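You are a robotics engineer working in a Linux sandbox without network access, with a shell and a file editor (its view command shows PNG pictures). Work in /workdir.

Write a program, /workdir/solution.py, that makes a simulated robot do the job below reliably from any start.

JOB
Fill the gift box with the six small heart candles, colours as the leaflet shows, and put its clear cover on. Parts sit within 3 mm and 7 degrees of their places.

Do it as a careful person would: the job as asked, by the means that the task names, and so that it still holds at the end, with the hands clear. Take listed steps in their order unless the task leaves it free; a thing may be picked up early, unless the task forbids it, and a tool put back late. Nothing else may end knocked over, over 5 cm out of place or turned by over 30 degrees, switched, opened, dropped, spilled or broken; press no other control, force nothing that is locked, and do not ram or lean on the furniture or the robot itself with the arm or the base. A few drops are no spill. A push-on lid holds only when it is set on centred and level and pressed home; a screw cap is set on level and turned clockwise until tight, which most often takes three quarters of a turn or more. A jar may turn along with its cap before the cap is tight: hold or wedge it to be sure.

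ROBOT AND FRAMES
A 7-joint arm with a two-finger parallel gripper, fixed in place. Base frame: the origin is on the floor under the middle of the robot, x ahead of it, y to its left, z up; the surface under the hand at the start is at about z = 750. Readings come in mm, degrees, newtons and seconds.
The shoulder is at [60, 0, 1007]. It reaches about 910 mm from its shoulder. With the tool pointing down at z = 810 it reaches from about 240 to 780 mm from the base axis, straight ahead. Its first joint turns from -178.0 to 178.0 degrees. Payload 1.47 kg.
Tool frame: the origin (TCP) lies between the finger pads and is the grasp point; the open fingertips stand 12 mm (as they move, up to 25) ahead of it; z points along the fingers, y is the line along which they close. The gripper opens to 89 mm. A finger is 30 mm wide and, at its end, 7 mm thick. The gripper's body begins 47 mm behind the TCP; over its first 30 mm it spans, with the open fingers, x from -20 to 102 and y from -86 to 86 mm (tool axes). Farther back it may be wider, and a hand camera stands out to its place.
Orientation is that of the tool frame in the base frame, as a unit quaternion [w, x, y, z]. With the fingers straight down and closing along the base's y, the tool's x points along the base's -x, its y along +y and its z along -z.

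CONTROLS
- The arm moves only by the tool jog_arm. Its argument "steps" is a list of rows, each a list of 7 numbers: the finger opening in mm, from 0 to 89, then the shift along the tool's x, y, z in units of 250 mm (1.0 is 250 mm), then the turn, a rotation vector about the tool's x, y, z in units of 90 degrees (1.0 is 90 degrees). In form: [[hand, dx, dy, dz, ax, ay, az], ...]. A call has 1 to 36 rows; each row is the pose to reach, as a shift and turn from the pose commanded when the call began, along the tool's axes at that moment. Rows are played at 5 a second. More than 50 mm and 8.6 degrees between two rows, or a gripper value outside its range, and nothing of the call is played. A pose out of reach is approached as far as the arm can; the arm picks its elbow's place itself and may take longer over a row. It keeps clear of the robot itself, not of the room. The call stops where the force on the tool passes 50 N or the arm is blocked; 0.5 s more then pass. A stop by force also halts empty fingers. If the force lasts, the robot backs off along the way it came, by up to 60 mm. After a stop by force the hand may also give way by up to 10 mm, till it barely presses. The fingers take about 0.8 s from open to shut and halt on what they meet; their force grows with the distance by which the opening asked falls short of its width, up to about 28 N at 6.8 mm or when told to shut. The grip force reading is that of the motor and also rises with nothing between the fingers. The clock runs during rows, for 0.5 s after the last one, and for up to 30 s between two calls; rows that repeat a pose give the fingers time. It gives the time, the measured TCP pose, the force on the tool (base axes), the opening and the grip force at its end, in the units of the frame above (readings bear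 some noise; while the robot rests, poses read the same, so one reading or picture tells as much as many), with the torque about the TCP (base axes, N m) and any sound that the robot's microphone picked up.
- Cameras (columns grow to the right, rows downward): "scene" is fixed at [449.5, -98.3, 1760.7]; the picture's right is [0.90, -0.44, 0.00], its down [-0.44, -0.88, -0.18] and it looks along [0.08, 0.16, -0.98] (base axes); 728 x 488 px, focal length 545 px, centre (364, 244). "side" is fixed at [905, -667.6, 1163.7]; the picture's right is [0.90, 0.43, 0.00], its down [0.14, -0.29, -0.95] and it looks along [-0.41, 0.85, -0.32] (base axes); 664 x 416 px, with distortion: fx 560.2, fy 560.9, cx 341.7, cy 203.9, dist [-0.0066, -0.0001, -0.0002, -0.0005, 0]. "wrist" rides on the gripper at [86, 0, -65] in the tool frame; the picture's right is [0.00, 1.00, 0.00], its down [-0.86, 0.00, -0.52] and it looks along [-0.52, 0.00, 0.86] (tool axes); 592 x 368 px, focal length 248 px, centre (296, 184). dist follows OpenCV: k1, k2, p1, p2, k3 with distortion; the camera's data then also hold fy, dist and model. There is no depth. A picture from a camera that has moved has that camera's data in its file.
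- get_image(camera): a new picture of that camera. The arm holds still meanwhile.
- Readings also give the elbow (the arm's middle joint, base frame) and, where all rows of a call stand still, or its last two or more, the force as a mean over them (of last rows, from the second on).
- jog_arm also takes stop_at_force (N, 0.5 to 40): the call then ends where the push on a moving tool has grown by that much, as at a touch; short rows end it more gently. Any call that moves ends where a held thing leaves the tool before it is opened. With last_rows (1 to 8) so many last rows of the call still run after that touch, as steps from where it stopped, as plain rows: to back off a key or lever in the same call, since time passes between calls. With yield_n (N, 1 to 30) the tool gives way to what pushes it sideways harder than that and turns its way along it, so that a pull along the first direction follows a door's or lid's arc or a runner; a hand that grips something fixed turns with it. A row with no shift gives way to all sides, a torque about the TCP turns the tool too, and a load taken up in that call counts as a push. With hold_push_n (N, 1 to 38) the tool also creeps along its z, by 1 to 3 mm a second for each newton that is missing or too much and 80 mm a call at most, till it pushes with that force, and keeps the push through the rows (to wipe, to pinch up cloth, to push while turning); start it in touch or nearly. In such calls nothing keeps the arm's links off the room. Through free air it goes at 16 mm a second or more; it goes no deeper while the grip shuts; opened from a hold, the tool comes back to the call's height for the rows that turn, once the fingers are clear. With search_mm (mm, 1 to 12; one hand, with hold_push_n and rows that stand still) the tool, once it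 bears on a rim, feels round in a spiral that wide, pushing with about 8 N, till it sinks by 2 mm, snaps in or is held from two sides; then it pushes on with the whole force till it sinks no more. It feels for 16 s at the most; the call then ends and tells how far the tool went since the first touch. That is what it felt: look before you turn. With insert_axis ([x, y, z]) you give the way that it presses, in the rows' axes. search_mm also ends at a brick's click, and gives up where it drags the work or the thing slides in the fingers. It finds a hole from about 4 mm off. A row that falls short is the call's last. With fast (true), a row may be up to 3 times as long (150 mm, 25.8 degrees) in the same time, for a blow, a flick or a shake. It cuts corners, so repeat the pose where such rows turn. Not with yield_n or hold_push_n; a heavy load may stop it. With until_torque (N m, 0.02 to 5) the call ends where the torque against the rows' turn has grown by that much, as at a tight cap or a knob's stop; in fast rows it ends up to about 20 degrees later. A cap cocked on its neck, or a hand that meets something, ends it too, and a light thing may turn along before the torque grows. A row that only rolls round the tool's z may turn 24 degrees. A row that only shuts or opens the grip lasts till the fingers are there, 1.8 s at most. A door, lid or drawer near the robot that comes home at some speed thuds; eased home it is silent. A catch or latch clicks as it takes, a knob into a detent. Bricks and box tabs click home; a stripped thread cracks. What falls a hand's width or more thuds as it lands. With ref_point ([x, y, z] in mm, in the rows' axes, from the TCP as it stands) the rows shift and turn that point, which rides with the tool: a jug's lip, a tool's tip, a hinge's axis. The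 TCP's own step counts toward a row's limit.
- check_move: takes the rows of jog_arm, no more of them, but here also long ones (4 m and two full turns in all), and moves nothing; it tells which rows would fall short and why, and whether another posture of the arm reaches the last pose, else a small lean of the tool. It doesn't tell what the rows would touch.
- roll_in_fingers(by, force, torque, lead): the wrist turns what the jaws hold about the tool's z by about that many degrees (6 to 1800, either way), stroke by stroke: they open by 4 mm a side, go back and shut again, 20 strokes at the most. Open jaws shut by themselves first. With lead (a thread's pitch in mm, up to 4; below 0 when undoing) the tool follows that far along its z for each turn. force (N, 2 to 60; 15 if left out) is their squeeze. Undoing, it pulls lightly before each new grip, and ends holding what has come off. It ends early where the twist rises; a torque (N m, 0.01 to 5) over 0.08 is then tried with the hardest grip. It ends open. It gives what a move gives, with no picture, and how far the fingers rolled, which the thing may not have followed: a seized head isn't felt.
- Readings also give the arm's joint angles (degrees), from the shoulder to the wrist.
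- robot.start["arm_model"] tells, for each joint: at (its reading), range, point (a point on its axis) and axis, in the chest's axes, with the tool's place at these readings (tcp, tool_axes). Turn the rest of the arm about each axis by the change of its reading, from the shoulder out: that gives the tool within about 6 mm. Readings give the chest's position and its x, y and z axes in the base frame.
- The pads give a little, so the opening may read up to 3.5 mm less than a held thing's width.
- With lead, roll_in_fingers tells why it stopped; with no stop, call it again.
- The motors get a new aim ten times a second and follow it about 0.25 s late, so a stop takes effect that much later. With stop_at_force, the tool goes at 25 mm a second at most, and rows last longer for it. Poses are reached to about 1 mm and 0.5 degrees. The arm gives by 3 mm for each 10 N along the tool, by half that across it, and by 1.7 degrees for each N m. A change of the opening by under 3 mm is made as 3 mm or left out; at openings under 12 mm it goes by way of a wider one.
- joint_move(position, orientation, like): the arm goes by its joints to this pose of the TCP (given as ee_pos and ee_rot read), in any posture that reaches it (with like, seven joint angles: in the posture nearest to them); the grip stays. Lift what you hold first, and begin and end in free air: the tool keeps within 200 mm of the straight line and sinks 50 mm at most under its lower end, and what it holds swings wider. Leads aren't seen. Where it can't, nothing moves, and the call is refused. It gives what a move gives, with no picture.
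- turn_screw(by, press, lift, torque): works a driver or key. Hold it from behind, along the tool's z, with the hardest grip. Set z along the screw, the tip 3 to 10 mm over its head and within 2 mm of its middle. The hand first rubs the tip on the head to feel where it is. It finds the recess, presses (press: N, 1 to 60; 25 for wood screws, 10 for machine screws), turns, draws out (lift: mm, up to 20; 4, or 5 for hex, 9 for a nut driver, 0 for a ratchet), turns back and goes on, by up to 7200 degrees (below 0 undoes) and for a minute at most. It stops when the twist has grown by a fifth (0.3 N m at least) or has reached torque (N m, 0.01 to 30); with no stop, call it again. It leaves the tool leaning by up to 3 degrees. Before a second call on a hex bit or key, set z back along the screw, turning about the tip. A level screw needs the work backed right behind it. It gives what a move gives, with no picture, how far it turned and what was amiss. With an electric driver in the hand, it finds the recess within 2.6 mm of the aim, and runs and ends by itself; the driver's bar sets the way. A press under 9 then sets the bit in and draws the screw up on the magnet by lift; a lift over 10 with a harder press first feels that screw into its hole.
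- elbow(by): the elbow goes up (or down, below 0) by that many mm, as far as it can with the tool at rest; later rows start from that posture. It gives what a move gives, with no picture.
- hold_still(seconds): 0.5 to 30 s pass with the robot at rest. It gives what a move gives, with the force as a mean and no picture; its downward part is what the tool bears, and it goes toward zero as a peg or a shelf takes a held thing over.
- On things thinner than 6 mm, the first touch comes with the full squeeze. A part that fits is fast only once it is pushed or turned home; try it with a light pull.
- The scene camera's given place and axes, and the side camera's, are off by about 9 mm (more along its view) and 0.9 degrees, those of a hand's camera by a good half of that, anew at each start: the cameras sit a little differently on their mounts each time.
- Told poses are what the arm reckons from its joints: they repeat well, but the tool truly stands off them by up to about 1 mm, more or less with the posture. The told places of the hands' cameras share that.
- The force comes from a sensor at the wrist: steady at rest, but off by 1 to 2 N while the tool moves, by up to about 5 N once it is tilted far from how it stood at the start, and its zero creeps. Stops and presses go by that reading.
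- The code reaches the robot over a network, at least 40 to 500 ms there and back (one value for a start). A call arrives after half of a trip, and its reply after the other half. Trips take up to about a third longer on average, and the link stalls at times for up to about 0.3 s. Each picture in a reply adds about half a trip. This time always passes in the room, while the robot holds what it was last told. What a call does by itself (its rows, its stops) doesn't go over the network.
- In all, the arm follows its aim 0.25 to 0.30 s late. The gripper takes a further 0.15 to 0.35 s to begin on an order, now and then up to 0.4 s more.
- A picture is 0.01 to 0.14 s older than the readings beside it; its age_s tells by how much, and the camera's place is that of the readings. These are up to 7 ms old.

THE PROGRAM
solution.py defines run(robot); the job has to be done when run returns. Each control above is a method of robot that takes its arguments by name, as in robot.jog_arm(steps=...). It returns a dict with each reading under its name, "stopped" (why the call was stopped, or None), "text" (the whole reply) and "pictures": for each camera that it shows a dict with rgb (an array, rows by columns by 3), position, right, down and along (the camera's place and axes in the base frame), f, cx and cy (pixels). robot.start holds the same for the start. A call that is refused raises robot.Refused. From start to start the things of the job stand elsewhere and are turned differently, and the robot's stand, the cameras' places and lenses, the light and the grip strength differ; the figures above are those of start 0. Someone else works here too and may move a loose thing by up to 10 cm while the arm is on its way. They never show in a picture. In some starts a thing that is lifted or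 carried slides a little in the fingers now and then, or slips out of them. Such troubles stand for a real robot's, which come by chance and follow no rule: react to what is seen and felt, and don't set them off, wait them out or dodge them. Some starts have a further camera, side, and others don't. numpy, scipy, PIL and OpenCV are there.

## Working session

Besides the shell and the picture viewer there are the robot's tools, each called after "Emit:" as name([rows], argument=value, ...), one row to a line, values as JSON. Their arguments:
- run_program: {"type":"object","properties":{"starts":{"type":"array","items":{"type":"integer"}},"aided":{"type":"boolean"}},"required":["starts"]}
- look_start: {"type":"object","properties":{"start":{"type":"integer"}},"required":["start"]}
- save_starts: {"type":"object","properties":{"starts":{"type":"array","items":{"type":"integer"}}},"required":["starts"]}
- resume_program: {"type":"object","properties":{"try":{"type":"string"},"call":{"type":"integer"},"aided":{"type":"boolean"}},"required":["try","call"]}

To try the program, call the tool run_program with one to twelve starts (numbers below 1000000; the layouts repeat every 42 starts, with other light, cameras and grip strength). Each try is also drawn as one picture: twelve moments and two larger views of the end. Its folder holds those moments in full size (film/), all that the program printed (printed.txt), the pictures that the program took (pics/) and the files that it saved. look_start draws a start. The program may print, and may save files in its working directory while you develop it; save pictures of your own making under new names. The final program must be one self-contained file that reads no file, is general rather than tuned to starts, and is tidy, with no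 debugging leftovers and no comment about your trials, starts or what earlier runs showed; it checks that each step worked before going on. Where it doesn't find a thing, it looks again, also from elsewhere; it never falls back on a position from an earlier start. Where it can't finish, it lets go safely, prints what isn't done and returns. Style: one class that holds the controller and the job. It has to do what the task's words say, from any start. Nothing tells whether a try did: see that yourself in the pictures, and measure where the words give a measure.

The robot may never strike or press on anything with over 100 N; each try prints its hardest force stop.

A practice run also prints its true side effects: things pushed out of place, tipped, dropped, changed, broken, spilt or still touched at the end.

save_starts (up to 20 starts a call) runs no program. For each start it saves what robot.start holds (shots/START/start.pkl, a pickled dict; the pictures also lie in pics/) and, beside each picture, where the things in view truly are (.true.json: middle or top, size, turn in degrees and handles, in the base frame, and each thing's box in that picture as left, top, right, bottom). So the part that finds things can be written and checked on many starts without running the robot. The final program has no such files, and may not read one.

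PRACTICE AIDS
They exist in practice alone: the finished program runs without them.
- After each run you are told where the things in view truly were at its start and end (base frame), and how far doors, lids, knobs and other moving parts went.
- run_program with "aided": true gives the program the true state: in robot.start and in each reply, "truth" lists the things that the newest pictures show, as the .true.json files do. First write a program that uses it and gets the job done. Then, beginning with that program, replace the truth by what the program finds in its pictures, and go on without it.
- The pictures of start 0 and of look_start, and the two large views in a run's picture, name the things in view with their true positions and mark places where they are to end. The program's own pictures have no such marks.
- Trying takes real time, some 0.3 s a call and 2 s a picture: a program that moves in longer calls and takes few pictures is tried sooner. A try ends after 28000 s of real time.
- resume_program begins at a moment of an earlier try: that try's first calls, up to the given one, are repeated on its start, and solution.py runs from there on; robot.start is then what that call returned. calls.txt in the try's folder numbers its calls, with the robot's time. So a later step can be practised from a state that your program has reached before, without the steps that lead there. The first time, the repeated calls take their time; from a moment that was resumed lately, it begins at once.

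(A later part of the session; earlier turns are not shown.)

```bash
cd /workdir; ls; ls dev runs; wc -l dev/job.py; sed -n 1,420p dev/job.py
```

```text
dev
pics
runs
shots
solution.py
start0
dev:
build.sh
chk.py
chk2.py
col.py
debug_tail.py
fit1.py
fit2.py
fit3.py
fit4.py
geo.py
heart.npy
job.py
kin.py
mont.py
montage.py
probe_base.py
reach.py
rep.py
t1.py
t2.py
t_cls.py
t_scene.py
t_scene2.py
tails.py
v
x24.npy

runs:
003_start22
004_start23
005_start24
006_start24
007_start24
008_start24
1134 dev/job.py
"""Fill the heart gift box as its leaflet shows and put the clear cover on.

Lengths are in mm, angles in degrees. A pose is a 4 x 4 matrix in the base frame. A thing's origin
is the middle of its underside, and hearts point toward their -y. The hand's frame is the tool's,
turned so that z runs up the fingers; its x points toward the wrist camera.
"""
from itertools import product
from types import SimpleNamespace

import cv2
import numpy as np
from numpy.linalg import inv, norm
from scipy.interpolate import CubicSpline
from scipy.spatial.transform import Rotation

TABLE = 750.0
COLOURS = ("red", "purple", "teal")

# The parts. The heart's outline is its radius by the angle from the cleft.
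BASE, INSERT, POCKET_FLOOR = (224, 154, 5), (212, 142, 19), 9
POCKETS = [(x, y) for y in (33.7, -34.3) for x in (-70, 0, 70)]
HEART = CubicSpline(
    [0, 12, 24, 33, 42, 52, 65, 80, 100, 120, 140, 160, 170, 180],
    [18.23, 20.19, 23.96, 26.64, 27.86, 27.32, 25.07, 22.28, 19.49, 18.01, 17.99, 19.45, 20.94, 22.4])
CANDLE_WIDTH, CANDLE_HEIGHT, BEVEL, WICK = 47, 22.6, 1.4, 33
COVER, COVER_SEAT, RIBBON, BOW = (219, 149, 42), 5, 12, (50, 29, 60)

# The leaflet, across and up its sheet from the middle heart of the plan's upper row.
LEAN, PLAN_RISE = 60, 90
SHEET, PLAN_FRAME = (-345, 75, -83, 214), (-60.5, 60.5, -61.5, 21.5)
PLAN_HEARTS = [(x, y) for y in (0, -37) for x in (-38, 0, 38)]

# The arm.
UPPER_ARM, FOREARM, FOREARM_BEND, WRIST_LENGTH, WRIST_OFFSET = 297.7, 351.2, 12.75, 246.8, 76.0
FLIP = np.diag([1.0, -1.0, -1.0, 1.0])
WIDE_OPEN, HOVER = 89.0, 45.0

# The map of the table, and the expected error of a pose (x, y, z, turns about them) before a fit.
CELL, CELLS = 2.0, 640
FLAT, FREE = (20, 20, 0, 0, 0, 20), (20, 20, 20, 10, 10, 20)
IN_HAND, MOUNT = (0.4, 0.4, 3, 0.4, 2, 1.5), (6, 6, 6, 0.7, 0.7, 0.7)


def pose_of(x=0, y=0, z=0, yaw=0, pitch=0, roll=0):
    """Poses from coordinates, which may be arrays."""
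    values = np.stack(np.broadcast_arrays(x, y, z, yaw, pitch, roll), -1).astype(float)
    flat = values.reshape(-1, 6)
    poses = np.tile(np.eye(4), (len(flat), 1, 1))
    poses[:, :3, :3] = Rotation.from_euler("ZYX", flat[:, 3:], degrees=True).as_matrix()
    poses[:, :3, 3] = flat[:, :3]
    return poses.reshape(values.shape[:-1] + (4, 4))


def coordinates(pose):
    return np.r_[pose[:3, 3], Rotation.from_matrix(pose[:3, :3]).as_euler("ZYX", degrees=True)]


def carried(pose, points):
    """Points of a frame in its parent frame."""
    return points @ np.swapaxes(pose[..., :3, :3], -1, -2) + pose[..., None, :3, 3]


def raised(pose, by):
    return pose_of(z=by) @ pose


def apart(a, b):
    """Distance and angle between two poses."""
    turn = Rotation.from_matrix(a[:3, :3].T @ b[:3, :3]).magnitude()
    return norm(a[:3, 3] - b[:3, 3]), np.degrees(turn)


def unit(vectors):
    return vectors / (norm(vectors, axis=-1, keepdims=True) + 1e-12)


def dot(a, b):
    return (a * b).sum(-1, keepdims=True)


def at_height(points, z):
    points = np.asarray(points, float)
    return np.c_[points[:, :2], np.broadcast_to(z, len(points))]


def rectangle(length, width):
    return np.array([(1, 1), (-1, 1), (-1, -1), (1, -1)]) * (length / 2, width / 2)


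def block(*spans, step=14):
    """Points on the surface of a block given by its spans in x, y and z."""
    axes = [np.linspace(a, b, int(np.ceil(abs(b - a) / step)) + 1) for a, b in spans]
    points = np.array(list(product(*axes)))
    return points[np.isclose(points[..., None], spans).any((1, 2))]


def lattice(middle, span, rise, step):
    """Points round a middle, up to span aside and up to rise above and below."""
    flat, upright = (np.arange(-(size // step), size // step + 1) * step for size in (span, rise))
    return middle + np.stack(np.meshgrid(flat, flat, upright), -1).reshape(-1, 3)


def stroke(a, b, outward, count):
    """Samples of a straight edge; each row holds a point, the tangent and the outward side."""
    a, b = np.array(a, float), np.array(b, float)
    points = a + (b - a) * (np.arange(count)[:, None] + 1) / (count + 1)
    return np.hstack([points, np.tile(np.r_[unit(b - a), outward], (count, 1))])


def border(corners, count):
    """Samples of the edges of a flat rectangle."""
    return np.vstack([stroke(a, b, unit((a + b) / 2 - corners.mean(0)), count)
                      for a, b in zip(corners, np.roll(corners, -1, 0))])


def heart(count):
    """Points of a candle's outline and their outward normals."""
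    angle = (np.arange(count) + 0.5) * 360 / count - 180
    points = HEART(abs(angle))[:, None] * np.c_[np.sin(np.radians(angle)), np.cos(np.radians(angle))]
    along = unit(np.roll(points, -1, 0) - np.roll(points, 1, 0))
    return at_height(points, 0), at_height(np.c_[-along[:, 1], along[:, 0]], 0)


def on_sheet(points):
    """Points of the leaflet's sheet in the leaflet's frame."""
    x, s = np.asarray(points, float).T
    return np.c_[x, s * np.cos(np.radians(LEAN)), (s + PLAN_RISE) * np.sin(np.radians(LEAN))]


def fingertip(opening):
    """How far the fingertips stand ahead of the TCP."""
    return np.interp(opening, [0, 15, 30, 45, 55, 70, 89], [24.3, 25, 25, 23.4, 22.1, 18.7, 12.3])


class GiftBoxJob:
    """The controller, its picture of the table, and the job."""

    def __init__(self, robot):
        self.robot = robot
        self.state = robot.start
        self.opening = WIDE_OPEN
        chest = np.array(self.state["chest axes"]).T
        self.shoulder = self.state["chest position"] + chest @ self.state["arm_model"]["point"][1]
        self.lens = inv(self.hand) @ self.told_pose(self.state["pictures"]["wrist"])
        self.mount = np.eye(4)
        self.calibrated = False

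        scene = self.told_pose(self.state["pictures"]["scene"])
        self.middle = self.on_level(scene[:3, 3], scene[:3, 2], TABLE)
        span = (np.arange(CELLS) - CELLS / 2) * CELL
        self.cells = np.stack(np.meshgrid(span, span, [0]), -1)[:, :, 0] + self.middle
        self.table = np.zeros((CELLS, CELLS), np.uint8)

        self.box, self.cover, self.leaflet = map(self.thing, ("box", "cover", "leaflet"))
        self.candles = []
        self.plan = None
        self.filled = [False] * len(POCKETS)
        self.covered = False
        self.held = None

    @staticmethod
    def thing(kind, pose=None, sure=False):
        """Something on the table; it is sure once the wrist camera has measured it."""
        return SimpleNamespace(kind=kind, pose=pose, sure=sure, askew=False, in_hand=None)

    # ---- Pictures ----

    @staticmethod
    def told_pose(picture):
        pose = np.eye(4)
        axes = np.array([picture["right"], picture["down"], picture["along"]]).T
        pose[:3, :3], pose[:3, 3] = Rotation.from_matrix(axes).as_matrix(), picture["position"]
        return pose

    @staticmethod
    def on_level(origin, ray, z):
        return origin + ray * (z - origin[2]) / ray[2]

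    def camera(self, view):
        return view.told @ self.mount if view.wrist else view.told

    def look(self, camera="wrist"):
        return self.view_of(self.robot.get_image(camera=camera)["pictures"][camera], camera == "wrist")

    def view_of(self, picture, wrist):
        """A picture with its colour classes (-1 to 1) and the shades in which outlines are found."""
        image = cv2.GaussianBlur(np.asarray(picture["rgb"], np.float32), (0, 0), 0.6) + 8
        green = image[..., 1]
        warm, blue, light = np.log(image[..., 0] / green), np.log(image[..., 2] / green), image.max(2)

        def both(*margins):
            return np.clip(np.min(margins, 0) / 0.05, -1, 1).astype(np.float32)

        lit = (light - 36) / 100
        classes = dict(
            red=both(warm - 0.58, blue + 0.12, lit), teal=both(-0.3 - warm, 0.12 - blue, lit),
            purple=both(blue - 0.19, warm - 0.02, 0.5 - warm, lit), warm=both(warm - 0.17, lit),
            pale=both(0.17 - warm, warm + 0.14, 0.06 - blue, lit - 0.15),
            table=both(warm - 0.17, 0.55 - warm, blue + 0.1, 0.2 - blue, lit))
        inks = [both(warm - 0.42, lit), both(blue - 0.09, 0.42 - warm, warm + 0.08, lit), both(-0.2 - warm, lit)]
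        classes["ink"] = np.max(inks, 0)
        shades = dict(red=warm / 0.8, teal=-warm, purple=blue / 0.4, leaflet=-warm / 0.4,
                      box=green / 50, cover=-green / 50)
        view = SimpleNamespace(
            wrist=wrist, told=self.told_pose(picture), f=picture["f"], image=image, classes=classes, inks=inks,
            shades=shades, centre=np.array([picture["cx"], picture["cy"]]) - 0.5, open=np.ones(green.shape, np.float32))
        if wrist:
            view.hand = view.told @ inv(self.lens)
            for part in self.finger_parts(self.state["grip_width"]):
                self.blank(view, view.open, carried(view.hand, part), 4)
        return view

    def project(self, view, points):
        camera = self.camera(view)
        local = (points - camera[:3, 3]) @ camera[:3, :3]
        pixels = view.f * local[..., :2] / np.maximum(local[..., 2:], 1) + view.centre
        return np.clip(pixels, -1e4, 1e4)

    def blank(self, view, mask, points, margin):
        """Clears the part of a mask that a convex body covers."""
        hull = cv2.convexHull(np.round(self.project(view, points)).astype(np.int32))
        cv2.fillConvexPoly(mask, hull, 0)
        cv2.polylines(mask, [hull], True, 0, 2 * margin)

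    @staticmethod
    def sample(image, pixels):
        """Values at pixels; 0 outside the picture."""
        grid = pixels.astype(np.float32).reshape(-1, pixels.shape[-2], 2)
        return cv2.remap(image, grid, None, cv2.INTER_LINEAR).reshape(pixels.shape[:-1] + image.shape[2:])

    # ---- Finding things in a picture ----

    @staticmethod
    def outline(kind, eye):
        """Samples of the edges by which a thing is measured, as seen from eye (in its frame)."""
        if kind == "box":
            return border(at_height(rectangle(*INSERT[:2]), INSERT[2]), 30)
        if kind == "leaflet":
            sheet, frame = (on_sheet([(a, c), (b, c), (b, d), (a, d)]) for a, b, c, d in (SHEET, PLAN_FRAME))
            return np.vstack([border(sheet, 30)[:30], border(frame, 12) * np.repeat([1, 1, -1], 3)])
        if kind == "cover":
            end, side, top = COVER[0] / 2, RIBBON / 2, COVER[2]
            edges = []
            for a, b in product((-1, 1), repeat=2):
                edges += [stroke((a * 32, b * side, top), (a * end, b * side, top), (0, b, 0), 14),
                          stroke((a * end, 0, top), (a * end, b * side, top), (a, 0, 0), 3),
                          stroke((a * end, b * side, 0), (a * end, b * side, top - 14), (0, b, 0), 6),
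                          stroke((a * end, 0, 0), (a * end, b * side, 0), (0, 0, -1), 3)]
            return np.vstack(edges)
        points, normals = heart(72)
        points -= BEVEL * normals
        tangents, up = np.cross(normals, (0, 0, 1)), np.array([0.0, 0.0, 1.0])
        facing = dot(normals, eye - points)[:, 0] > 0
        edges = []
        for z, sign in ((BEVEL, -1), (CANDLE_HEIGHT - BEVEL, 1)):
            rim = facing != (sign * (eye[2] - z) > 0)
            edges.append(np.hstack([at_height(points, z), tangents, normals + sign * up])[rim])
        for k in np.flatnonzero((facing != np.roll(facing, 1)) & (norm(points - (0, 18, 0), axis=1) > 10)):
            edges.append(stroke(points[k], points[k] + CANDLE_HEIGHT * up, normals[k], 3))
        edges = np.vstack(edges)
        across = unit(np.cross(edges[:, 3:6], edges[:, :3] - eye))
        edges[:, 6:] = across * np.sign(dot(across, edges[:, 6:]))
        edges[:, :3] += BEVEL * edges[:, 6:]
        return edges

    def probes(self, kind, eye):
        """Groups of points of a thing with the colour class that they show (or lack) and a weight."""
        if kind == "box":
            def rings(*grown):
                return np.vstack([border(at_height(rectangle(INSERT[0] + by, INSERT[1] + by), INSERT[2]),
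                                         5)[:, :3] for by in grown])
            return [(rings(-8, -22), "pale", 0.5), (rings(20, 40), "warm", 0.5)]
        if kind == "cover":
            along = [-104, -90, -75, -60, -45, 45, 60, 75, 90, 104]
            ribbon = at_height([(x, 0) for x in along], COVER[2])
            beside = at_height([*product(along, (-15, 15)), (-124, 0), (124, 0)], COVER[2])
            bow = at_height(list(product((-14, 14), (-8, 8))), COVER[2] + 8)
            return [(ribbon, "red", 0.45), (beside, "red", -0.35), (bow, "red", 0.2)]
        if kind == "leaflet":
            left, right, foot, _ = SHEET
            across = np.linspace(left + 15, right - 10, 12)
            paper = on_sheet([*product(across, (foot + 8, 45)), *product((-19, 19), (-50, -30, 10))])
            before = on_sheet([(x, -PLAN_RISE) for x in across]) - (0, 10, 0)
            frame = on_sheet([*product((-40, 0, 40), (-60, 20)), *product((-59, 59), (-40, 0))])
            return [(on_sheet(PLAN_HEARTS), "ink", 0.35), (paper, "pale", 0.35), (before, "pale", -0.2),
                    (frame, "warm", 0.1)]
        edges = self.outline(kind, eye)[::2]
        return [(edges[:, :3] - 3 * edges[:, 6:], kind, 0.5), (edges[:, :3] + 3 * edges[:, 6:], kind, -0.5)]

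    def search(self, views, kind, places, turns):
        """Scores and poses, the best first: for each turn the best of the places for the thing's mark."""
        mark, colour = self.mark(kind)
        classes = [{name: image * view.open for name, image in view.classes.items()} for view in views]
        shown = np.min([np.concatenate([self.sample(shows[colour], self.project(view, part[:, None]))[:, 0]
                                        for part in np.array_split(places, 8)])
                        for view, shows in zip(views, classes)], 0)
        places, found = places[shown >= min(shown.max(), 0.01)], []
        for turn in turns if shown.max() > 0 else ():
            score = 0
            for view, shows in zip(views, classes):
                eye = (self.camera(view)[:3, 3] - places.mean(0)) @ turn[:3, :3] + mark
                for points, name, weight in self.probes(kind, eye):
                    pixels = self.project(view, places[:, None] + carried(turn, points - mark))
                    score = score + weight * self.sample(shows[name], pixels).mean(1) / len(views)
            found.append((score.max(), pose_of(*places[score.argmax()]) @ turn @ pose_of(*-mark)))
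        return sorted(found, key=lambda entry: -entry[0])

    @staticmethod
    def mark(kind):
        """A point on a thing's upright axis and the colour class that it shows from every side."""
        height, colour = dict(box=(INSERT[2], "pale"), cover=(COVER[2] + 6, "red"),
                              leaflet=(on_sheet([(0, 0)])[0, 2], "ink")).get(kind, (12, kind))
        return np.array([0, 0, height], float), colour

    def match(self, view, kind, pose, reach):
        """Pairs the outline's points with edges within reach. Its sight is the share of the outline that is
        in the picture, its support the share of that which lies on an edge."""
        eye = inv(self.camera(view)) @ pose
        edges = self.outline(kind, inv(eye)[:3, 3])
        local = carried(eye, edges[:, :3])
        across = np.cross(edges[:, 3:6] @ eye[:3, :3].T, local)
        normals = unit((across * np.sign(dot(across, edges[:, 6:] @ eye[:3, :3].T)))[:, :2])
        pixels, zoom = self.project(view, carried(pose, edges[:, :3])), view.f / np.maximum(local[:, 2], 1)
        limit = np.clip(reach * zoom, 2.5, 24)[:, None]
        offsets = np.arange(-np.ceil(limit.max()) - 1, np.ceil(limit.max()) + 1.1, 0.5)
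        lines = pixels[:, None] + normals[:, None] * offsets[:, None]
        shade, clear = self.sample(view.shades[kind], lines), self.sample(view.open, lines) > 0.99
        slope = np.where(clear[:, :-2] & clear[:, 2:], shade[:, :-2] - shade[:, 2:], np.nan)
        before, here, after, offsets = slope[:, :-2], slope[:, 1:-1], slope[:, 2:], offsets[2:-2]
        peaks = np.where((here >= before) & (here > after) & (abs(offsets) <= limit), here, 0)
        index = np.arange(len(edges)), (peaks * (1 - 0.5 * (offsets / limit) ** 2)).argmax(1)
        found, sharp = peaks[index] > 0.05, np.clip(peaks[index] / 0.22, 0, 1)
        bulge = np.where(found, (before - 2 * here + after)[index], -1)
        shift = offsets[index[1]] + np.where(found, (before - after)[index], 0) / bulge / 4
        if kind in COLOURS:
            # A change of hue leans toward the darker side; the mix of the two colours shows the true edge.
            lines = pixels[:, None] + normals[:, None] * (shift[:, None] + np.linspace(-2.5, 2.5, 11))[..., None]
            colours = self.sample(view.image, lines)
            colours -= colours[:, -1:]
            mix = np.clip(dot(colours, colours[:, :1]) / (dot(colours[:, :1], colours[:, :1]) + 1), 0, 1)
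            shift += (mix.sum((1, 2)) - 5.5) / 2 * sharp
        sighted = clear[:, 2:-2][:, abs(offsets) <= 2].all(1)
        close = np.exp(-0.5 * (shift * np.maximum(sharp, 0.4) / np.maximum(0.9, 0.6 * zoom)) ** 2)
        return SimpleNamespace(
            points=edges[found, :3], pixels=(pixels + normals * shift[:, None])[found], normals=normals[found],
            weights=sharp[found] ** 2, sight=sighted.mean(), support=(close * found)[sighted].sum() / max(sighted.sum(), 1))

    def fit(self, kind, pose, views, spread, reach=5, pivot=np.eye(4), mount=(0,) * 6, seeds=None):
        """Fits a pose to the outline in some views; spread holds in the frame pivot of the thing. With mount,
        the wrist camera's mount is fitted too, starting from the edges that seeds (a pose a view) lie on."""
        scale, moved = np.r_[spread, mount] * np.tile(np.repeat([1, np.pi / 180], 3), 2), np.zeros(12)
        for turn, share in enumerate((1, 1, 1, 0.7, 0.5, 0.3, 0.3, 0.3)):
            hessian, gradient = np.eye(12), moved.copy()
            for k, view in enumerate(views):
                seen = self.match(view, kind, seeds[k] if seeds and turn < 3 else pose, reach * share)
                if not len(seen.points):
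                    continue
                eye, points = inv(self.camera(view)) @ pose @ pivot, carried(inv(pivot), seen.points)
                local = carried(eye, points)
                rays = local[:, :2] / local[:, 2:]
                errors = dot(view.f * rays + view.centre - seen.pixels, seen.normals)[:, 0]
                by_place = np.c_[seen.normals, -dot(rays, seen.normals)] * view.f / local[:, 2:]
                by_thing = by_place @ eye[:3, :3]
                slopes = scale * np.c_[by_thing, np.cross(points, by_thing), -by_place, np.cross(by_place, local)]
                weights = seen.weights / (1 + (errors / max(0.7, 2 * np.median(abs(errors)))) ** 2)
                hessian += slopes.T @ (slopes * weights[:, None])
                gradient += slopes.T @ (errors * weights)
            step = -np.linalg.solve(hessian, gradient)
            moved += step
            changes = [pose_of(*part[:3], *np.degrees(part[:2:-1])) for part in np.split(step * scale, 2)]
            pose, self.mount = pose @ pivot @ changes[0] @ inv(pivot), self.mount @ changes[1]
        return pose

    def support(self, view, kind, pose):
        seen = self.match(view, kind, pose, 2)
        return seen.support if seen.sight > 0.35 else 0

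    def fits(self, view, kind, pose):
        return self.support(view, kind, pose) > (0.6 if kind in COLOURS else 0.5)

    @staticmethod
    def distinct(found, count, angle):
        """The first poses of a search that are turned well apart."""
        poses = []
        for _, pose in found:
            if len(poses) < count and all(apart(pose, other)[1] > angle for other in poses):
                poses.append(pose)
        return poses

    def find(self, view, kind, near, span):
        """The pose of a thing that stands on the table within span of near, or None."""
        step, turn = (3, 12) if kind in COLOURS else (5, 4) if kind == "cover" else (7, 6)
        mark = self.mark(kind)[0]
        turns = pose_of(yaw=np.arange(0, 180 if kind in ("box", "cover") else 360, turn))
        found = self.search([view], kind, lattice(np.r_[near[:2], TABLE] + mark, span, 0, step), turns)
        exact, poses = view.wrist and self.calibrated, []
        for pose in self.distinct(found, 3 if kind in COLOURS else 1, 70):
            turns = pose_of(yaw=coordinates(pose)[3] + turn * np.linspace(-1, 1, 5))
            score, pose = self.search([view], kind, lattice(pose[:3, 3] + mark, step, 0, step / 2), turns)[0]
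            if score > (0.62 if kind == "leaflet" else 0.45):
                fitted = self.fit(kind, pose, [view], FLAT if exact or kind != "box" else FREE, 4)
                poses += [fitted] if self.fits(view, kind, fitted) else [] if exact else [pose]
        return max(poses, key=lambda pose: self.support(view, kind, pose), default=None)

    def find_askew(self, views, kind, near):
        """The pose of a candle or the cover that may lie any way, from several views, or None."""
        if kind == "cover":
            places = lattice(np.r_[near[:2], TABLE + COVER[2] + 26], 50, 24, 6)
            turns = pose_of(0, 0, 0, *np.meshgrid(np.arange(0, 180, 4), (-12, 0, 12), (-14, 0, 14)))
        else:
            places = lattice(np.r_[near[:2], TABLE + 30], 36, 20, 4)
            core = block((-9, 9), (-9, 9), (-6, 6), step=9)
            solid = sum(self.sample(view.classes[kind] * view.open, self.project(view, places[:, None] + core)).mean(1)
                        for view in views)
            best = places[solid > solid.max() - 0.15]
            places = lattice(best.mean(0), 4, 4, 4)
            leans = [pose_of(yaw=way, pitch=lean) @ pose_of(yaw=-way) for lean in range(0, 91, 18)
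                     for way in np.linspace(0, 360, 1 + int(16 * np.sin(np.radians(lean))), endpoint=False)]
            turns = np.array(leans)[:, None] @ pose_of(yaw=np.arange(0, 360, 24))
        found = self.search(views, kind, places, turns.reshape(-1, 4, 4))
```

```bash
cd /workdir; sed -n 420,800p dev/job.py
```

```text
        found = self.search(views, kind, places, turns.reshape(-1, 4, 4))
        middle = pose_of(*self.mark(kind)[0])
        poses = [self.fit(kind, pose, views, FREE, 6, middle) for pose in self.distinct(found, 16, 12)]
        scores = [np.mean([self.support(view, kind, pose) for view in views]) for pose in poses]
        return poses[np.argmax(scores)] if poses and max(scores) > 0.42 else None

    def way_round(self, view, kind, pose):
        """Above 0 where the pockets or the bow's loops lie as pose has them, below 0 where reversed."""
        scores = []
        for turned in (pose, pose @ pose_of(yaw=180)):
            if kind == "cover":
                loops = at_height(list(product((-21, -19, 19, 21), (11, 12))), COVER[2] + 9)
                pixels = self.project(view, carried(turned, loops))
                scores.append(self.sample(view.classes["red"] * view.open, pixels).mean() / 2)
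            else:
                points, normals = heart(36)
                rims = np.vstack([points + 2 * normals + (x, y, INSERT[2]) for x, y in POCKETS])
                slope = cv2.blur(np.hypot(*np.gradient(view.shades["box"])), (3, 3)) * view.open
                scores.append(np.log(self.sample(slope, self.project(view, carried(turned, rims))).mean() + 1e-3))
        return scores[0] - scores[1]

    # ---- Keeping track of the table ----

    def observe(self, camera="wrist"):
        view = self.look(camera)
        self.take_in(view)
        return view

    def take_in(self, view):
        """Measures what a calibrated wrist picture shows; other pictures only tell where to look."""
        exact = view.wrist and self.calibrated
        for thing in (self.box, self.leaflet, self.cover):
            if thing is self.held or (thing is self.cover and self.covered):
                continue
            if exact and thing.pose is not None:
                self.track(view, thing)
            elif not thing.sure:
                pose = self.find(view, thing.kind, self.middle, 550)
                thing.pose = thing.pose if pose is None else pose
        if self.held is None:
            self.track_candles(view, exact)
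        if exact:
            self.map_table(view)
            self.read_plan(view)

    def track(self, view, thing):
        kind = thing.kind
        distance = norm(self.camera(view)[:3, 3] - thing.pose[:3, 3])
        if self.match(view, kind, thing.pose, 1).sight < 0.45 or distance > 420:
            return
        pose = self.fit(kind, thing.pose, [view], FLAT, 3)
        known = thing.sure and self.fits(view, kind, pose)
        if not known:
            pose = self.find(view, kind, np.r_[thing.pose[:2, 3], TABLE], 130)
        thing.sure = pose is not None
        if pose is None:
            return
        if not known and kind != "leaflet":
            if apart(pose, thing.pose)[1] > 90:
                pose = pose @ pose_of(yaw=180)
            score = self.way_round(view, kind, pose)
            if kind == "cover":
                thing.sure = abs(score) > 0.4
            if score < -0.25 and (kind == "cover" or not any(self.filled)):
                pose = pose @ pose_of(yaw=180)
        thing.pose = pose

    def track_candles(self, view, exact):
        camera, loose = self.camera(view), view.open.copy()
        if self.leaflet.pose is not None:
            sheet = on_sheet(list(product(SHEET[:2], SHEET[2:])))
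            self.blank(view, loose, carried(self.leaflet.pose, sheet), 2)
        if self.cover.pose is not None:
            bow = block((-30, 30), (-18, 18), (COVER[2], BOW[2]))
            self.blank(view, loose, carried(self.cover.pose, bow), 4 if exact else 8)
        for k in np.flatnonzero(self.filled):
            body = np.vstack([at_height(heart(24)[0], z) for z in (0, CANDLE_HEIGHT)])
            self.blank(view, loose, carried(self.pocket(k), body), 3 if exact else 10)

        for candle in list(self.candles):
            pixels = self.project(view, carried(candle.pose, at_height(heart(12)[0] * 0.6, 12)))
            if exact and self.sample(view.open, pixels).min() > 0.99:
                if self.sample(view.classes[candle.kind], pixels).mean() < 0:
                    self.forget(candle)

        rows, columns = np.indices(loose.shape)
        rays = np.dstack([(columns - view.centre[0]) / view.f, (rows - view.centre[1]) / view.f,
                          np.ones(loose.shape)]) @ camera[:3, :3].T
        depth = (camera[2, 3] - TABLE - 12) / np.maximum(-rays[..., 2], 1e-3)
        loose *= depth * norm(rays, axis=2) < (450 if exact else 1800)
        for colour in COLOURS:
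            mask = cv2.morphologyEx(np.uint8(view.classes[colour] * loose > 0), cv2.MORPH_CLOSE, np.ones((5, 5)))
            radius = cv2.distanceTransform(np.pad(mask, 1), cv2.DIST_L2, 3)[1:-1, 1:-1] * depth / view.f
            while radius.max() > 12:
                at = np.unravel_index(radius.argmax(), radius.shape)
                place = camera[:3, 3] + rays[at] * depth[at] - (0, 0, 12)
                self.blank(view, radius, place + block((-28, 28), (-28, 28), (0, 24), step=60), 1)
                self.note_candle(view, colour, place, exact)

    def note_candle(self, view, colour, place, exact):
        """Enters a patch of wax in the list of loose candles."""
        ring = place + heart(24)[0] * 2.2
        ground = np.maximum(view.classes["table"], view.classes["pale"]) * view.open
        if self.sample(ground, self.project(view, ring)).mean() < 0.2 or self.behind(place) > 70:
            return
        pose = self.find(view, colour, place, 12)
        same = [candle for candle in self.candles
                if candle.kind == colour and norm(candle.pose[:2, 3] - place[:2]) < (30 if exact else 45)]
        if exact and pose is not None:
            for candle in same:
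                self.forget(candle)
            self.candles.append(self.thing(colour, pose, True))
        elif not same:
            self.candles.append(self.thing(colour, pose_of(*place) if pose is None else pose))
        elif exact and self.match(view, colour, same[0].pose, 1).sight > 0.95:
            same[0].sure = False

    def forget(self, candle):
        self.candles = [other for other in self.candles if other is not candle]

    def behind(self, points):
        """How far points lie behind the leaflet's plan."""
        if self.leaflet.pose is None:
            return np.zeros(np.shape(points)[:-1])
        return (points - self.leaflet.pose[:3, 3]) @ self.leaflet.pose[:3, 1]

    def read_plan(self, view):
        """Reads the colour for each pocket from the leaflet's view from above."""
        if self.plan or not self.leaflet.sure:
            return
        spots = np.array([on_sheet(rectangle(7, 7) + middle) for middle in PLAN_HEARTS])
        pixels = self.project(view, carried(self.leaflet.pose, spots))
        scores = np.array([self.sample(ink * view.open, pixels).mean(1) for ink in view.inks])
        if scores.max(0).min() > 0.4:
            self.plan = [COLOURS[k] for k in scores.argmax(0)]
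            print("The leaflet shows", self.plan[:3], "behind", self.plan[3:])

    def pocket(self, k):
        return self.box.pose @ pose_of(*POCKETS[k], POCKET_FLOOR)

    def cell_of(self, points):
        return np.clip(np.round((points[..., :2] - self.middle[:2]) / CELL + CELLS / 2), 0, CELLS - 1).astype(np.int32)

    def footprint(self, pose, outline):
        corners = self.cell_of(carried(pose, at_height(outline, 0)))
        return cv2.fillPoly(np.zeros((CELLS, CELLS), np.uint8), [corners], 1)

    def map_table(self, view):
        """Marks where the table's top is seen, or lies under a known thing."""
        shown = self.sample(view.classes["table"] * view.open, self.project(view, self.cells)) > 0
        self.table |= shown & (norm(self.cells - self.camera(view)[:3, 3], axis=2) < 650)
        for thing in (self.box, self.cover, *self.candles):
            if thing.sure and thing is not self.held:
                size = dict(box=BASE, cover=COVER).get(thing.kind, (CANDLE_WIDTH,) * 2)
                self.table |= self.footprint(thing.pose, rectangle(size[0] + 24, size[1] + 24))

    def terrain(self, without=None):
        """Heights of all that the hand must keep off: a close map and one with room to spare."""
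        heights = np.zeros((CELLS, CELLS), np.float32)
        disc = cv2.getStructuringElement(cv2.MORPH_ELLIPSE, (15, 15))
        table = cv2.morphologyEx(self.table, cv2.MORPH_OPEN, disc)
        behind = self.behind(self.cells)
        if table.any():
            top = cv2.fillConvexPoly(np.zeros_like(table), cv2.convexHull(cv2.findNonZero(table)), 1)
            clutter = top & (1 - table) & (behind > -120)
        else:
            clutter = table
        if self.leaflet.pose is not None:
            sheet = self.footprint(self.leaflet.pose, list(product(SHEET[:2], (-45, 200)))[:2]
                                   + [(SHEET[1], 200), (SHEET[1], -45)])
            ramp = (behind - on_sheet([(0, -PLAN_RISE)])[0, 1] + 2) * np.tan(np.radians(LEAN))
            heights = np.float32(np.maximum(sheet * ramp, (behind > 125) * 700))
            clutter &= 1 - cv2.dilate(sheet, disc, iterations=2)
        heights = np.maximum(heights, cv2.morphologyEx(clutter, cv2.MORPH_OPEN, disc) * np.float32(150))

        solids = [(self.box.pose, rectangle(*size[:2]), size[2]) for size in (BASE, INSERT)]
        if self.cover.pose is not None and self.cover is not without:
            solids += [(self.cover.pose, rectangle(*size[:2]), size[2]) for size in (COVER, BOW)]
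        candles = [candle.pose for candle in self.candles if candle is not without]
        for pose in candles + [self.pocket(k) for k in np.flatnonzero(self.filled)]:
            solids += [(pose, heart(24)[0], CANDLE_HEIGHT), (pose, rectangle(14, 14), WICK)]
        for pose, outline, height in solids:
            heights = np.maximum(heights, self.footprint(pose, outline) * np.float32(pose[2, 3] - TABLE + height))
        close, roomy = cv2.dilate(heights, np.ones((3, 3))), cv2.dilate(heights, disc)
        return SimpleNamespace(close=close, roomy=roomy, table=cv2.erode(table, disc))

    def under(self, chart, poses, points):
        """The chart's values under points that ride on poses, and the points' heights."""
        places = carried(poses, points)
        cells = self.cell_of(places)
        return chart[cells[..., 1], cells[..., 0]], places[..., 2] - TABLE

    def headroom(self, chart, poses, points):
        ground, heights = self.under(chart, poses, points)
        return (heights - ground).min(-1)

    # ---- What the arm and hand can do ----

    @property
    def hand(self):
        pose = np.eye(4)
        pose[:3, :3] = Rotation.from_quat(np.roll(self.state["ee_rot"], -1)).as_matrix()
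        pose[:3, 3] = self.state["ee_pos"]
        return pose @ FLIP

    @staticmethod
    def finger_parts(opening):
        tip, inner = -fingertip(opening), opening / 2
        parts = [block((-15, 15), (inner, inner + 7), (tip, tip + 9), step=10),
                 block((-15, 15), (inner, inner + 13), (tip + 9, tip + 45), step=13),
                 block((-18, 18), (inner, inner + 42), (tip + 45, 85))]
        return [part * (1, side, 1) for part in parts for side in (1, -1)]

    @staticmethod
    def body_points():
        return np.vstack([block((-38, 38), (-52, 52), (47, 150), step=26),
                          block((38, 105), (-18, 18), (47, 95), step=18),
                          block((-66, -38), (-18, 18), (85, 125), step=20),
                          block((-55, 55), (-55, 55), (150, 300), step=55)])

    def hand_points(self, opening):
        return np.vstack([*self.finger_parts(opening), self.body_points()])

    @staticmethod
    def load_points(kind):
        if kind == "cover":
            return block((-COVER[0] / 2, COVER[0] / 2), (-COVER[1] / 2, COVER[1] / 2), (0, 0), step=20)
        return np.vstack([heart(16)[0], np.zeros(3)])

    def posture(self, hands):
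        """The stretch of the arm, the bend of the wrist and its roll, with the elbow up."""
        down = -hands[..., :3, 2]
        flange = hands[..., :3, 3] - WRIST_LENGTH * down - self.shoulder
        aside = unit(dot(flange, down) * down - flange)
        for _ in range(10):
            wrist = flange + WRIST_OFFSET * aside
            stretch, out = norm(wrist, axis=-1, keepdims=True), unit(wrist)
            cosine = (FOREARM ** 2 + stretch ** 2 - UPPER_ARM ** 2) / (2 * FOREARM * stretch)
            dip = np.arccos(np.clip(cosine, -1, 1)) + np.radians(FOREARM_BEND)
            forearm = np.cos(dip) * out - np.sin(dip) * unit((0, 0, 1) - out[..., 2:] * out)
            aside = unit(aside + unit(dot(forearm, down) * down - forearm))
        bend = np.arccos(np.clip(dot(forearm, down), -1, 1)) * -np.sign(dot(aside, out * (1, 1, 0)))
        roll = np.arctan2(dot(np.cross(-aside, hands[..., :3, 0]), down), dot(-aside, hands[..., :3, 0]))
        return stretch[..., 0], np.degrees(bend[..., 0]), np.degrees(roll[..., 0])

    def strain(self, hands):
        """A cost for nearing the arm's limits; infinite past them."""
        stretch, bend, roll = self.posture(hands)
        cost = np.maximum([(stretch - 610) / 12, (34 - bend) / 6, (abs(roll) - 135) / 12], 0).sum(0)
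        return np.where((stretch < 636) & (stretch > 260) & (bend > 18) & (abs(roll) < 163), cost, np.inf)

    def grip_cost(self, hands, opening, terrain):
        """The cost of bringing the hand straight down to each of these poses."""
        cost = np.maximum(self.strain(hands), self.strain(raised(hands, HOVER)))
        able = np.isfinite(cost)
        fingers, body = np.vstack(self.finger_parts(opening)), self.body_points()
        clear = (self.headroom(terrain.close, hands[able], fingers) > 0.5) & (
            self.headroom(terrain.close, hands[able], body) > 12)
        tight = [self.headroom(terrain.roomy, hands[able], part) < room for part, room in ((fingers, 0), (body, 10))]
        cost[able] += np.where(clear, 1.0 * tight[0] + 3.0 * tight[1], np.inf)
        return cost

    def heading(self, points):
        """The direction from the shoulder to points."""
        x, y = np.moveaxis(points[..., :2] - self.shoulder[:2], -1, 0)
        return np.degrees(np.arctan2(y, x))

    def unwound(self, hand):
        """A hand pose's coordinates with its yaw counted as the wrist's roll allows."""
        values, outward = coordinates(hand), self.heading(hand[:3, 3])
        values[3] = outward + (values[3] - outward + 180) % 360 - 180
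        return values

    @staticmethod
    def subdivide(corners, step):
        rows = [corners[0]]
        for a, b in zip(corners, corners[1:]):
            count = int(np.ceil(max(norm(b[:3] - a[:3]) / step, norm(b[3:] - a[3:]) / 7.5)))
            rows += list(np.linspace(a, b, count + 1)[1:])
        return np.array(rows)

    def route(self, start, goal, terrain, opening, load=None):
        """Hand poses from start to goal that pass over everything, or None. load: a held thing's points."""
        a, b = self.unwound(start), self.unwound(goal)
        points = self.hand_points(opening) if load is None else np.vstack([self.hand_points(opening), load])

        def follow(*between):
            rows = self.subdivide([a, *between, b], 30)
            if not np.isfinite(self.strain(pose_of(*rows.T))).all():
                return np.inf, None
            needed = rows[:, 2] + np.maximum(14 - self.headroom(terrain.roomy, pose_of(*rows.T), points), 0)
            gaps = abs(np.subtract.outer(*[np.arange(len(rows))] * 2))
            rows[:, 2] = (needed - 20 * np.maximum(gaps - 1, 0)).max(1)
            poses = pose_of(*self.subdivide([a, *rows, b], 40).T)
            if abs(np.diff(self.posture(poses)[2], prepend=self.posture(start)[2])).max() > 45:
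                return np.inf, None
            cost = len(poses) / 10 + self.strain(poses).max()
            if load is not None:
                cost += (self.under(terrain.table, poses, load.mean(0)[None])[0] == 0).sum()
            return cost, poses

        best = follow()
        if best[0] > 5 + max(self.strain(np.array([start, goal]))):
            outward = self.heading(np.array([a[:3], b[:3]]))
            for angle, radius, level in product(np.linspace(*outward, 3), (380, 460, 540, 620), (1, 0)):
                spot = self.shoulder + pose_of(yaw=angle)[:3, 0] * radius
                turns = [np.r_[spot[:2], max(a[2], b[2]), end[3], end[4:] * level] for end in (a, b)]
                best = min(best, follow(*turns), follow(np.mean(turns, 0)), key=lambda way: way[0])
        return best[1] if np.isfinite(best[0]) else None

    # ---- Moving ----

    def jog(self, hands, **guard):
        """Plays hand poses as rows; tells whether they ran to their end."""
        for first in range(0, len(hands), 20):
            local = inv(self.hand @ FLIP) @ np.array(hands[first:first + 20]) @ FLIP
            turns = Rotation.from_matrix(local[:, :3, :3]).as_rotvec(degrees=True)
            rows = np.c_[np.full(len(local), self.opening), local[:, :3, 3] / 250, turns / 90]
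            self.state = self.robot.jog_arm(steps=rows.tolist(), **guard)
            if self.held and ("left the tool" in str(self.state["stopped"])
                              or self.state["grip_width"] < self.opening + 5):
                self.held = None
                raise RuntimeError("the part slipped out of the fingers")
            if self.state["stopped"]:
                return False
        return True

    def line(self, goal, step):
        start, end = coordinates(self.hand), coordinates(goal)
        end[3] = start[3] + (end[3] - start[3] + 180) % 360 - 180
        return list(pose_of(*self.subdivide([start, end], step)[1:].T))

    def run_through(self, hands):
        if not self.jog([*hands, hands[-1]]):
            raise RuntimeError(f"the arm was stopped: {self.state['stopped']}")
        distance, angle = apart(self.hand, hands[-1])
        if distance > 4 or angle > 3:
            raise RuntimeError("the arm did not reach its goal")

    def shift(self, goal):
        self.run_through(self.line(goal, 20))

    def lower(self, goal, force):
        """Goes down until it touches something; tells how far above the goal that was."""
        self.jog(self.line(goal, 4), stop_at_force=force)
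        return self.hand[2, 3] - goal[2, 3]

    def set_fingers(self, opening):
        self.opening = float(np.clip(opening, 0, WIDE_OPEN))
        self.jog([self.hand] * 4)

    def load(self):
        return carried(self.held.in_hand, self.load_points(self.held.kind)) if self.held else None

    def travel(self, goal):
        if abs(self.state["joint angles"][2]) > 15:
            self.state = self.robot.elbow(by=200)
        opening = max(self.opening, self.state["grip_width"])
        hands = self.route(self.hand, goal, self.terrain(self.held), opening, self.load())
        if hands is None:
            raise RuntimeError("there is no clear way for the arm")
        self.run_through(list(hands[1:]))

    def stand_by(self, turn, radius=330, roll=0):
        """Goes by the joints to a pose high over the table's front, turned aside from its middle."""
        outward = self.heading(self.middle) + turn
        place = self.shoulder + pose_of(yaw=outward)[:3, 0] * radius
        tool = pose_of(*place[:2], TABLE + 270, outward + roll) @ FLIP
        self.state = self.robot.joint_move(
            position=tool[:3, 3].tolist(), orientation=np.roll(Rotation.from_matrix(tool[:3, :3]).as_quat(), 1).tolist(),
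            like=[float(outward), 0.0, 0.0, 110.0, 0.0, 75.0, float(-roll)])

    def visit(self, target, distance=230, yaw=None, tilt=0):
        """Brings the wrist camera to look at a point, as near to the given yaw and tilt as it can."""
        outward = self.heading(target)
        wanted = self.unwound(self.hand)[3] if yaw is None else outward + yaw
        yaws, tilts, distances = (grid.ravel() for grid in np.meshgrid(
            outward + np.arange(-150, 151, 15), np.arange(-10, 51, 10), distance + np.array([0, 40, 80])))
        hands = pose_of(yaw=yaws, pitch=-tilts)
        aims = carried(self.lens @ self.mount, distances[:, None] * unit(np.array([0, -0.2, 1])))
        hands[:, :3, 3] = target - (hands[:, :3, :3] @ aims[..., None])[..., 0]
```

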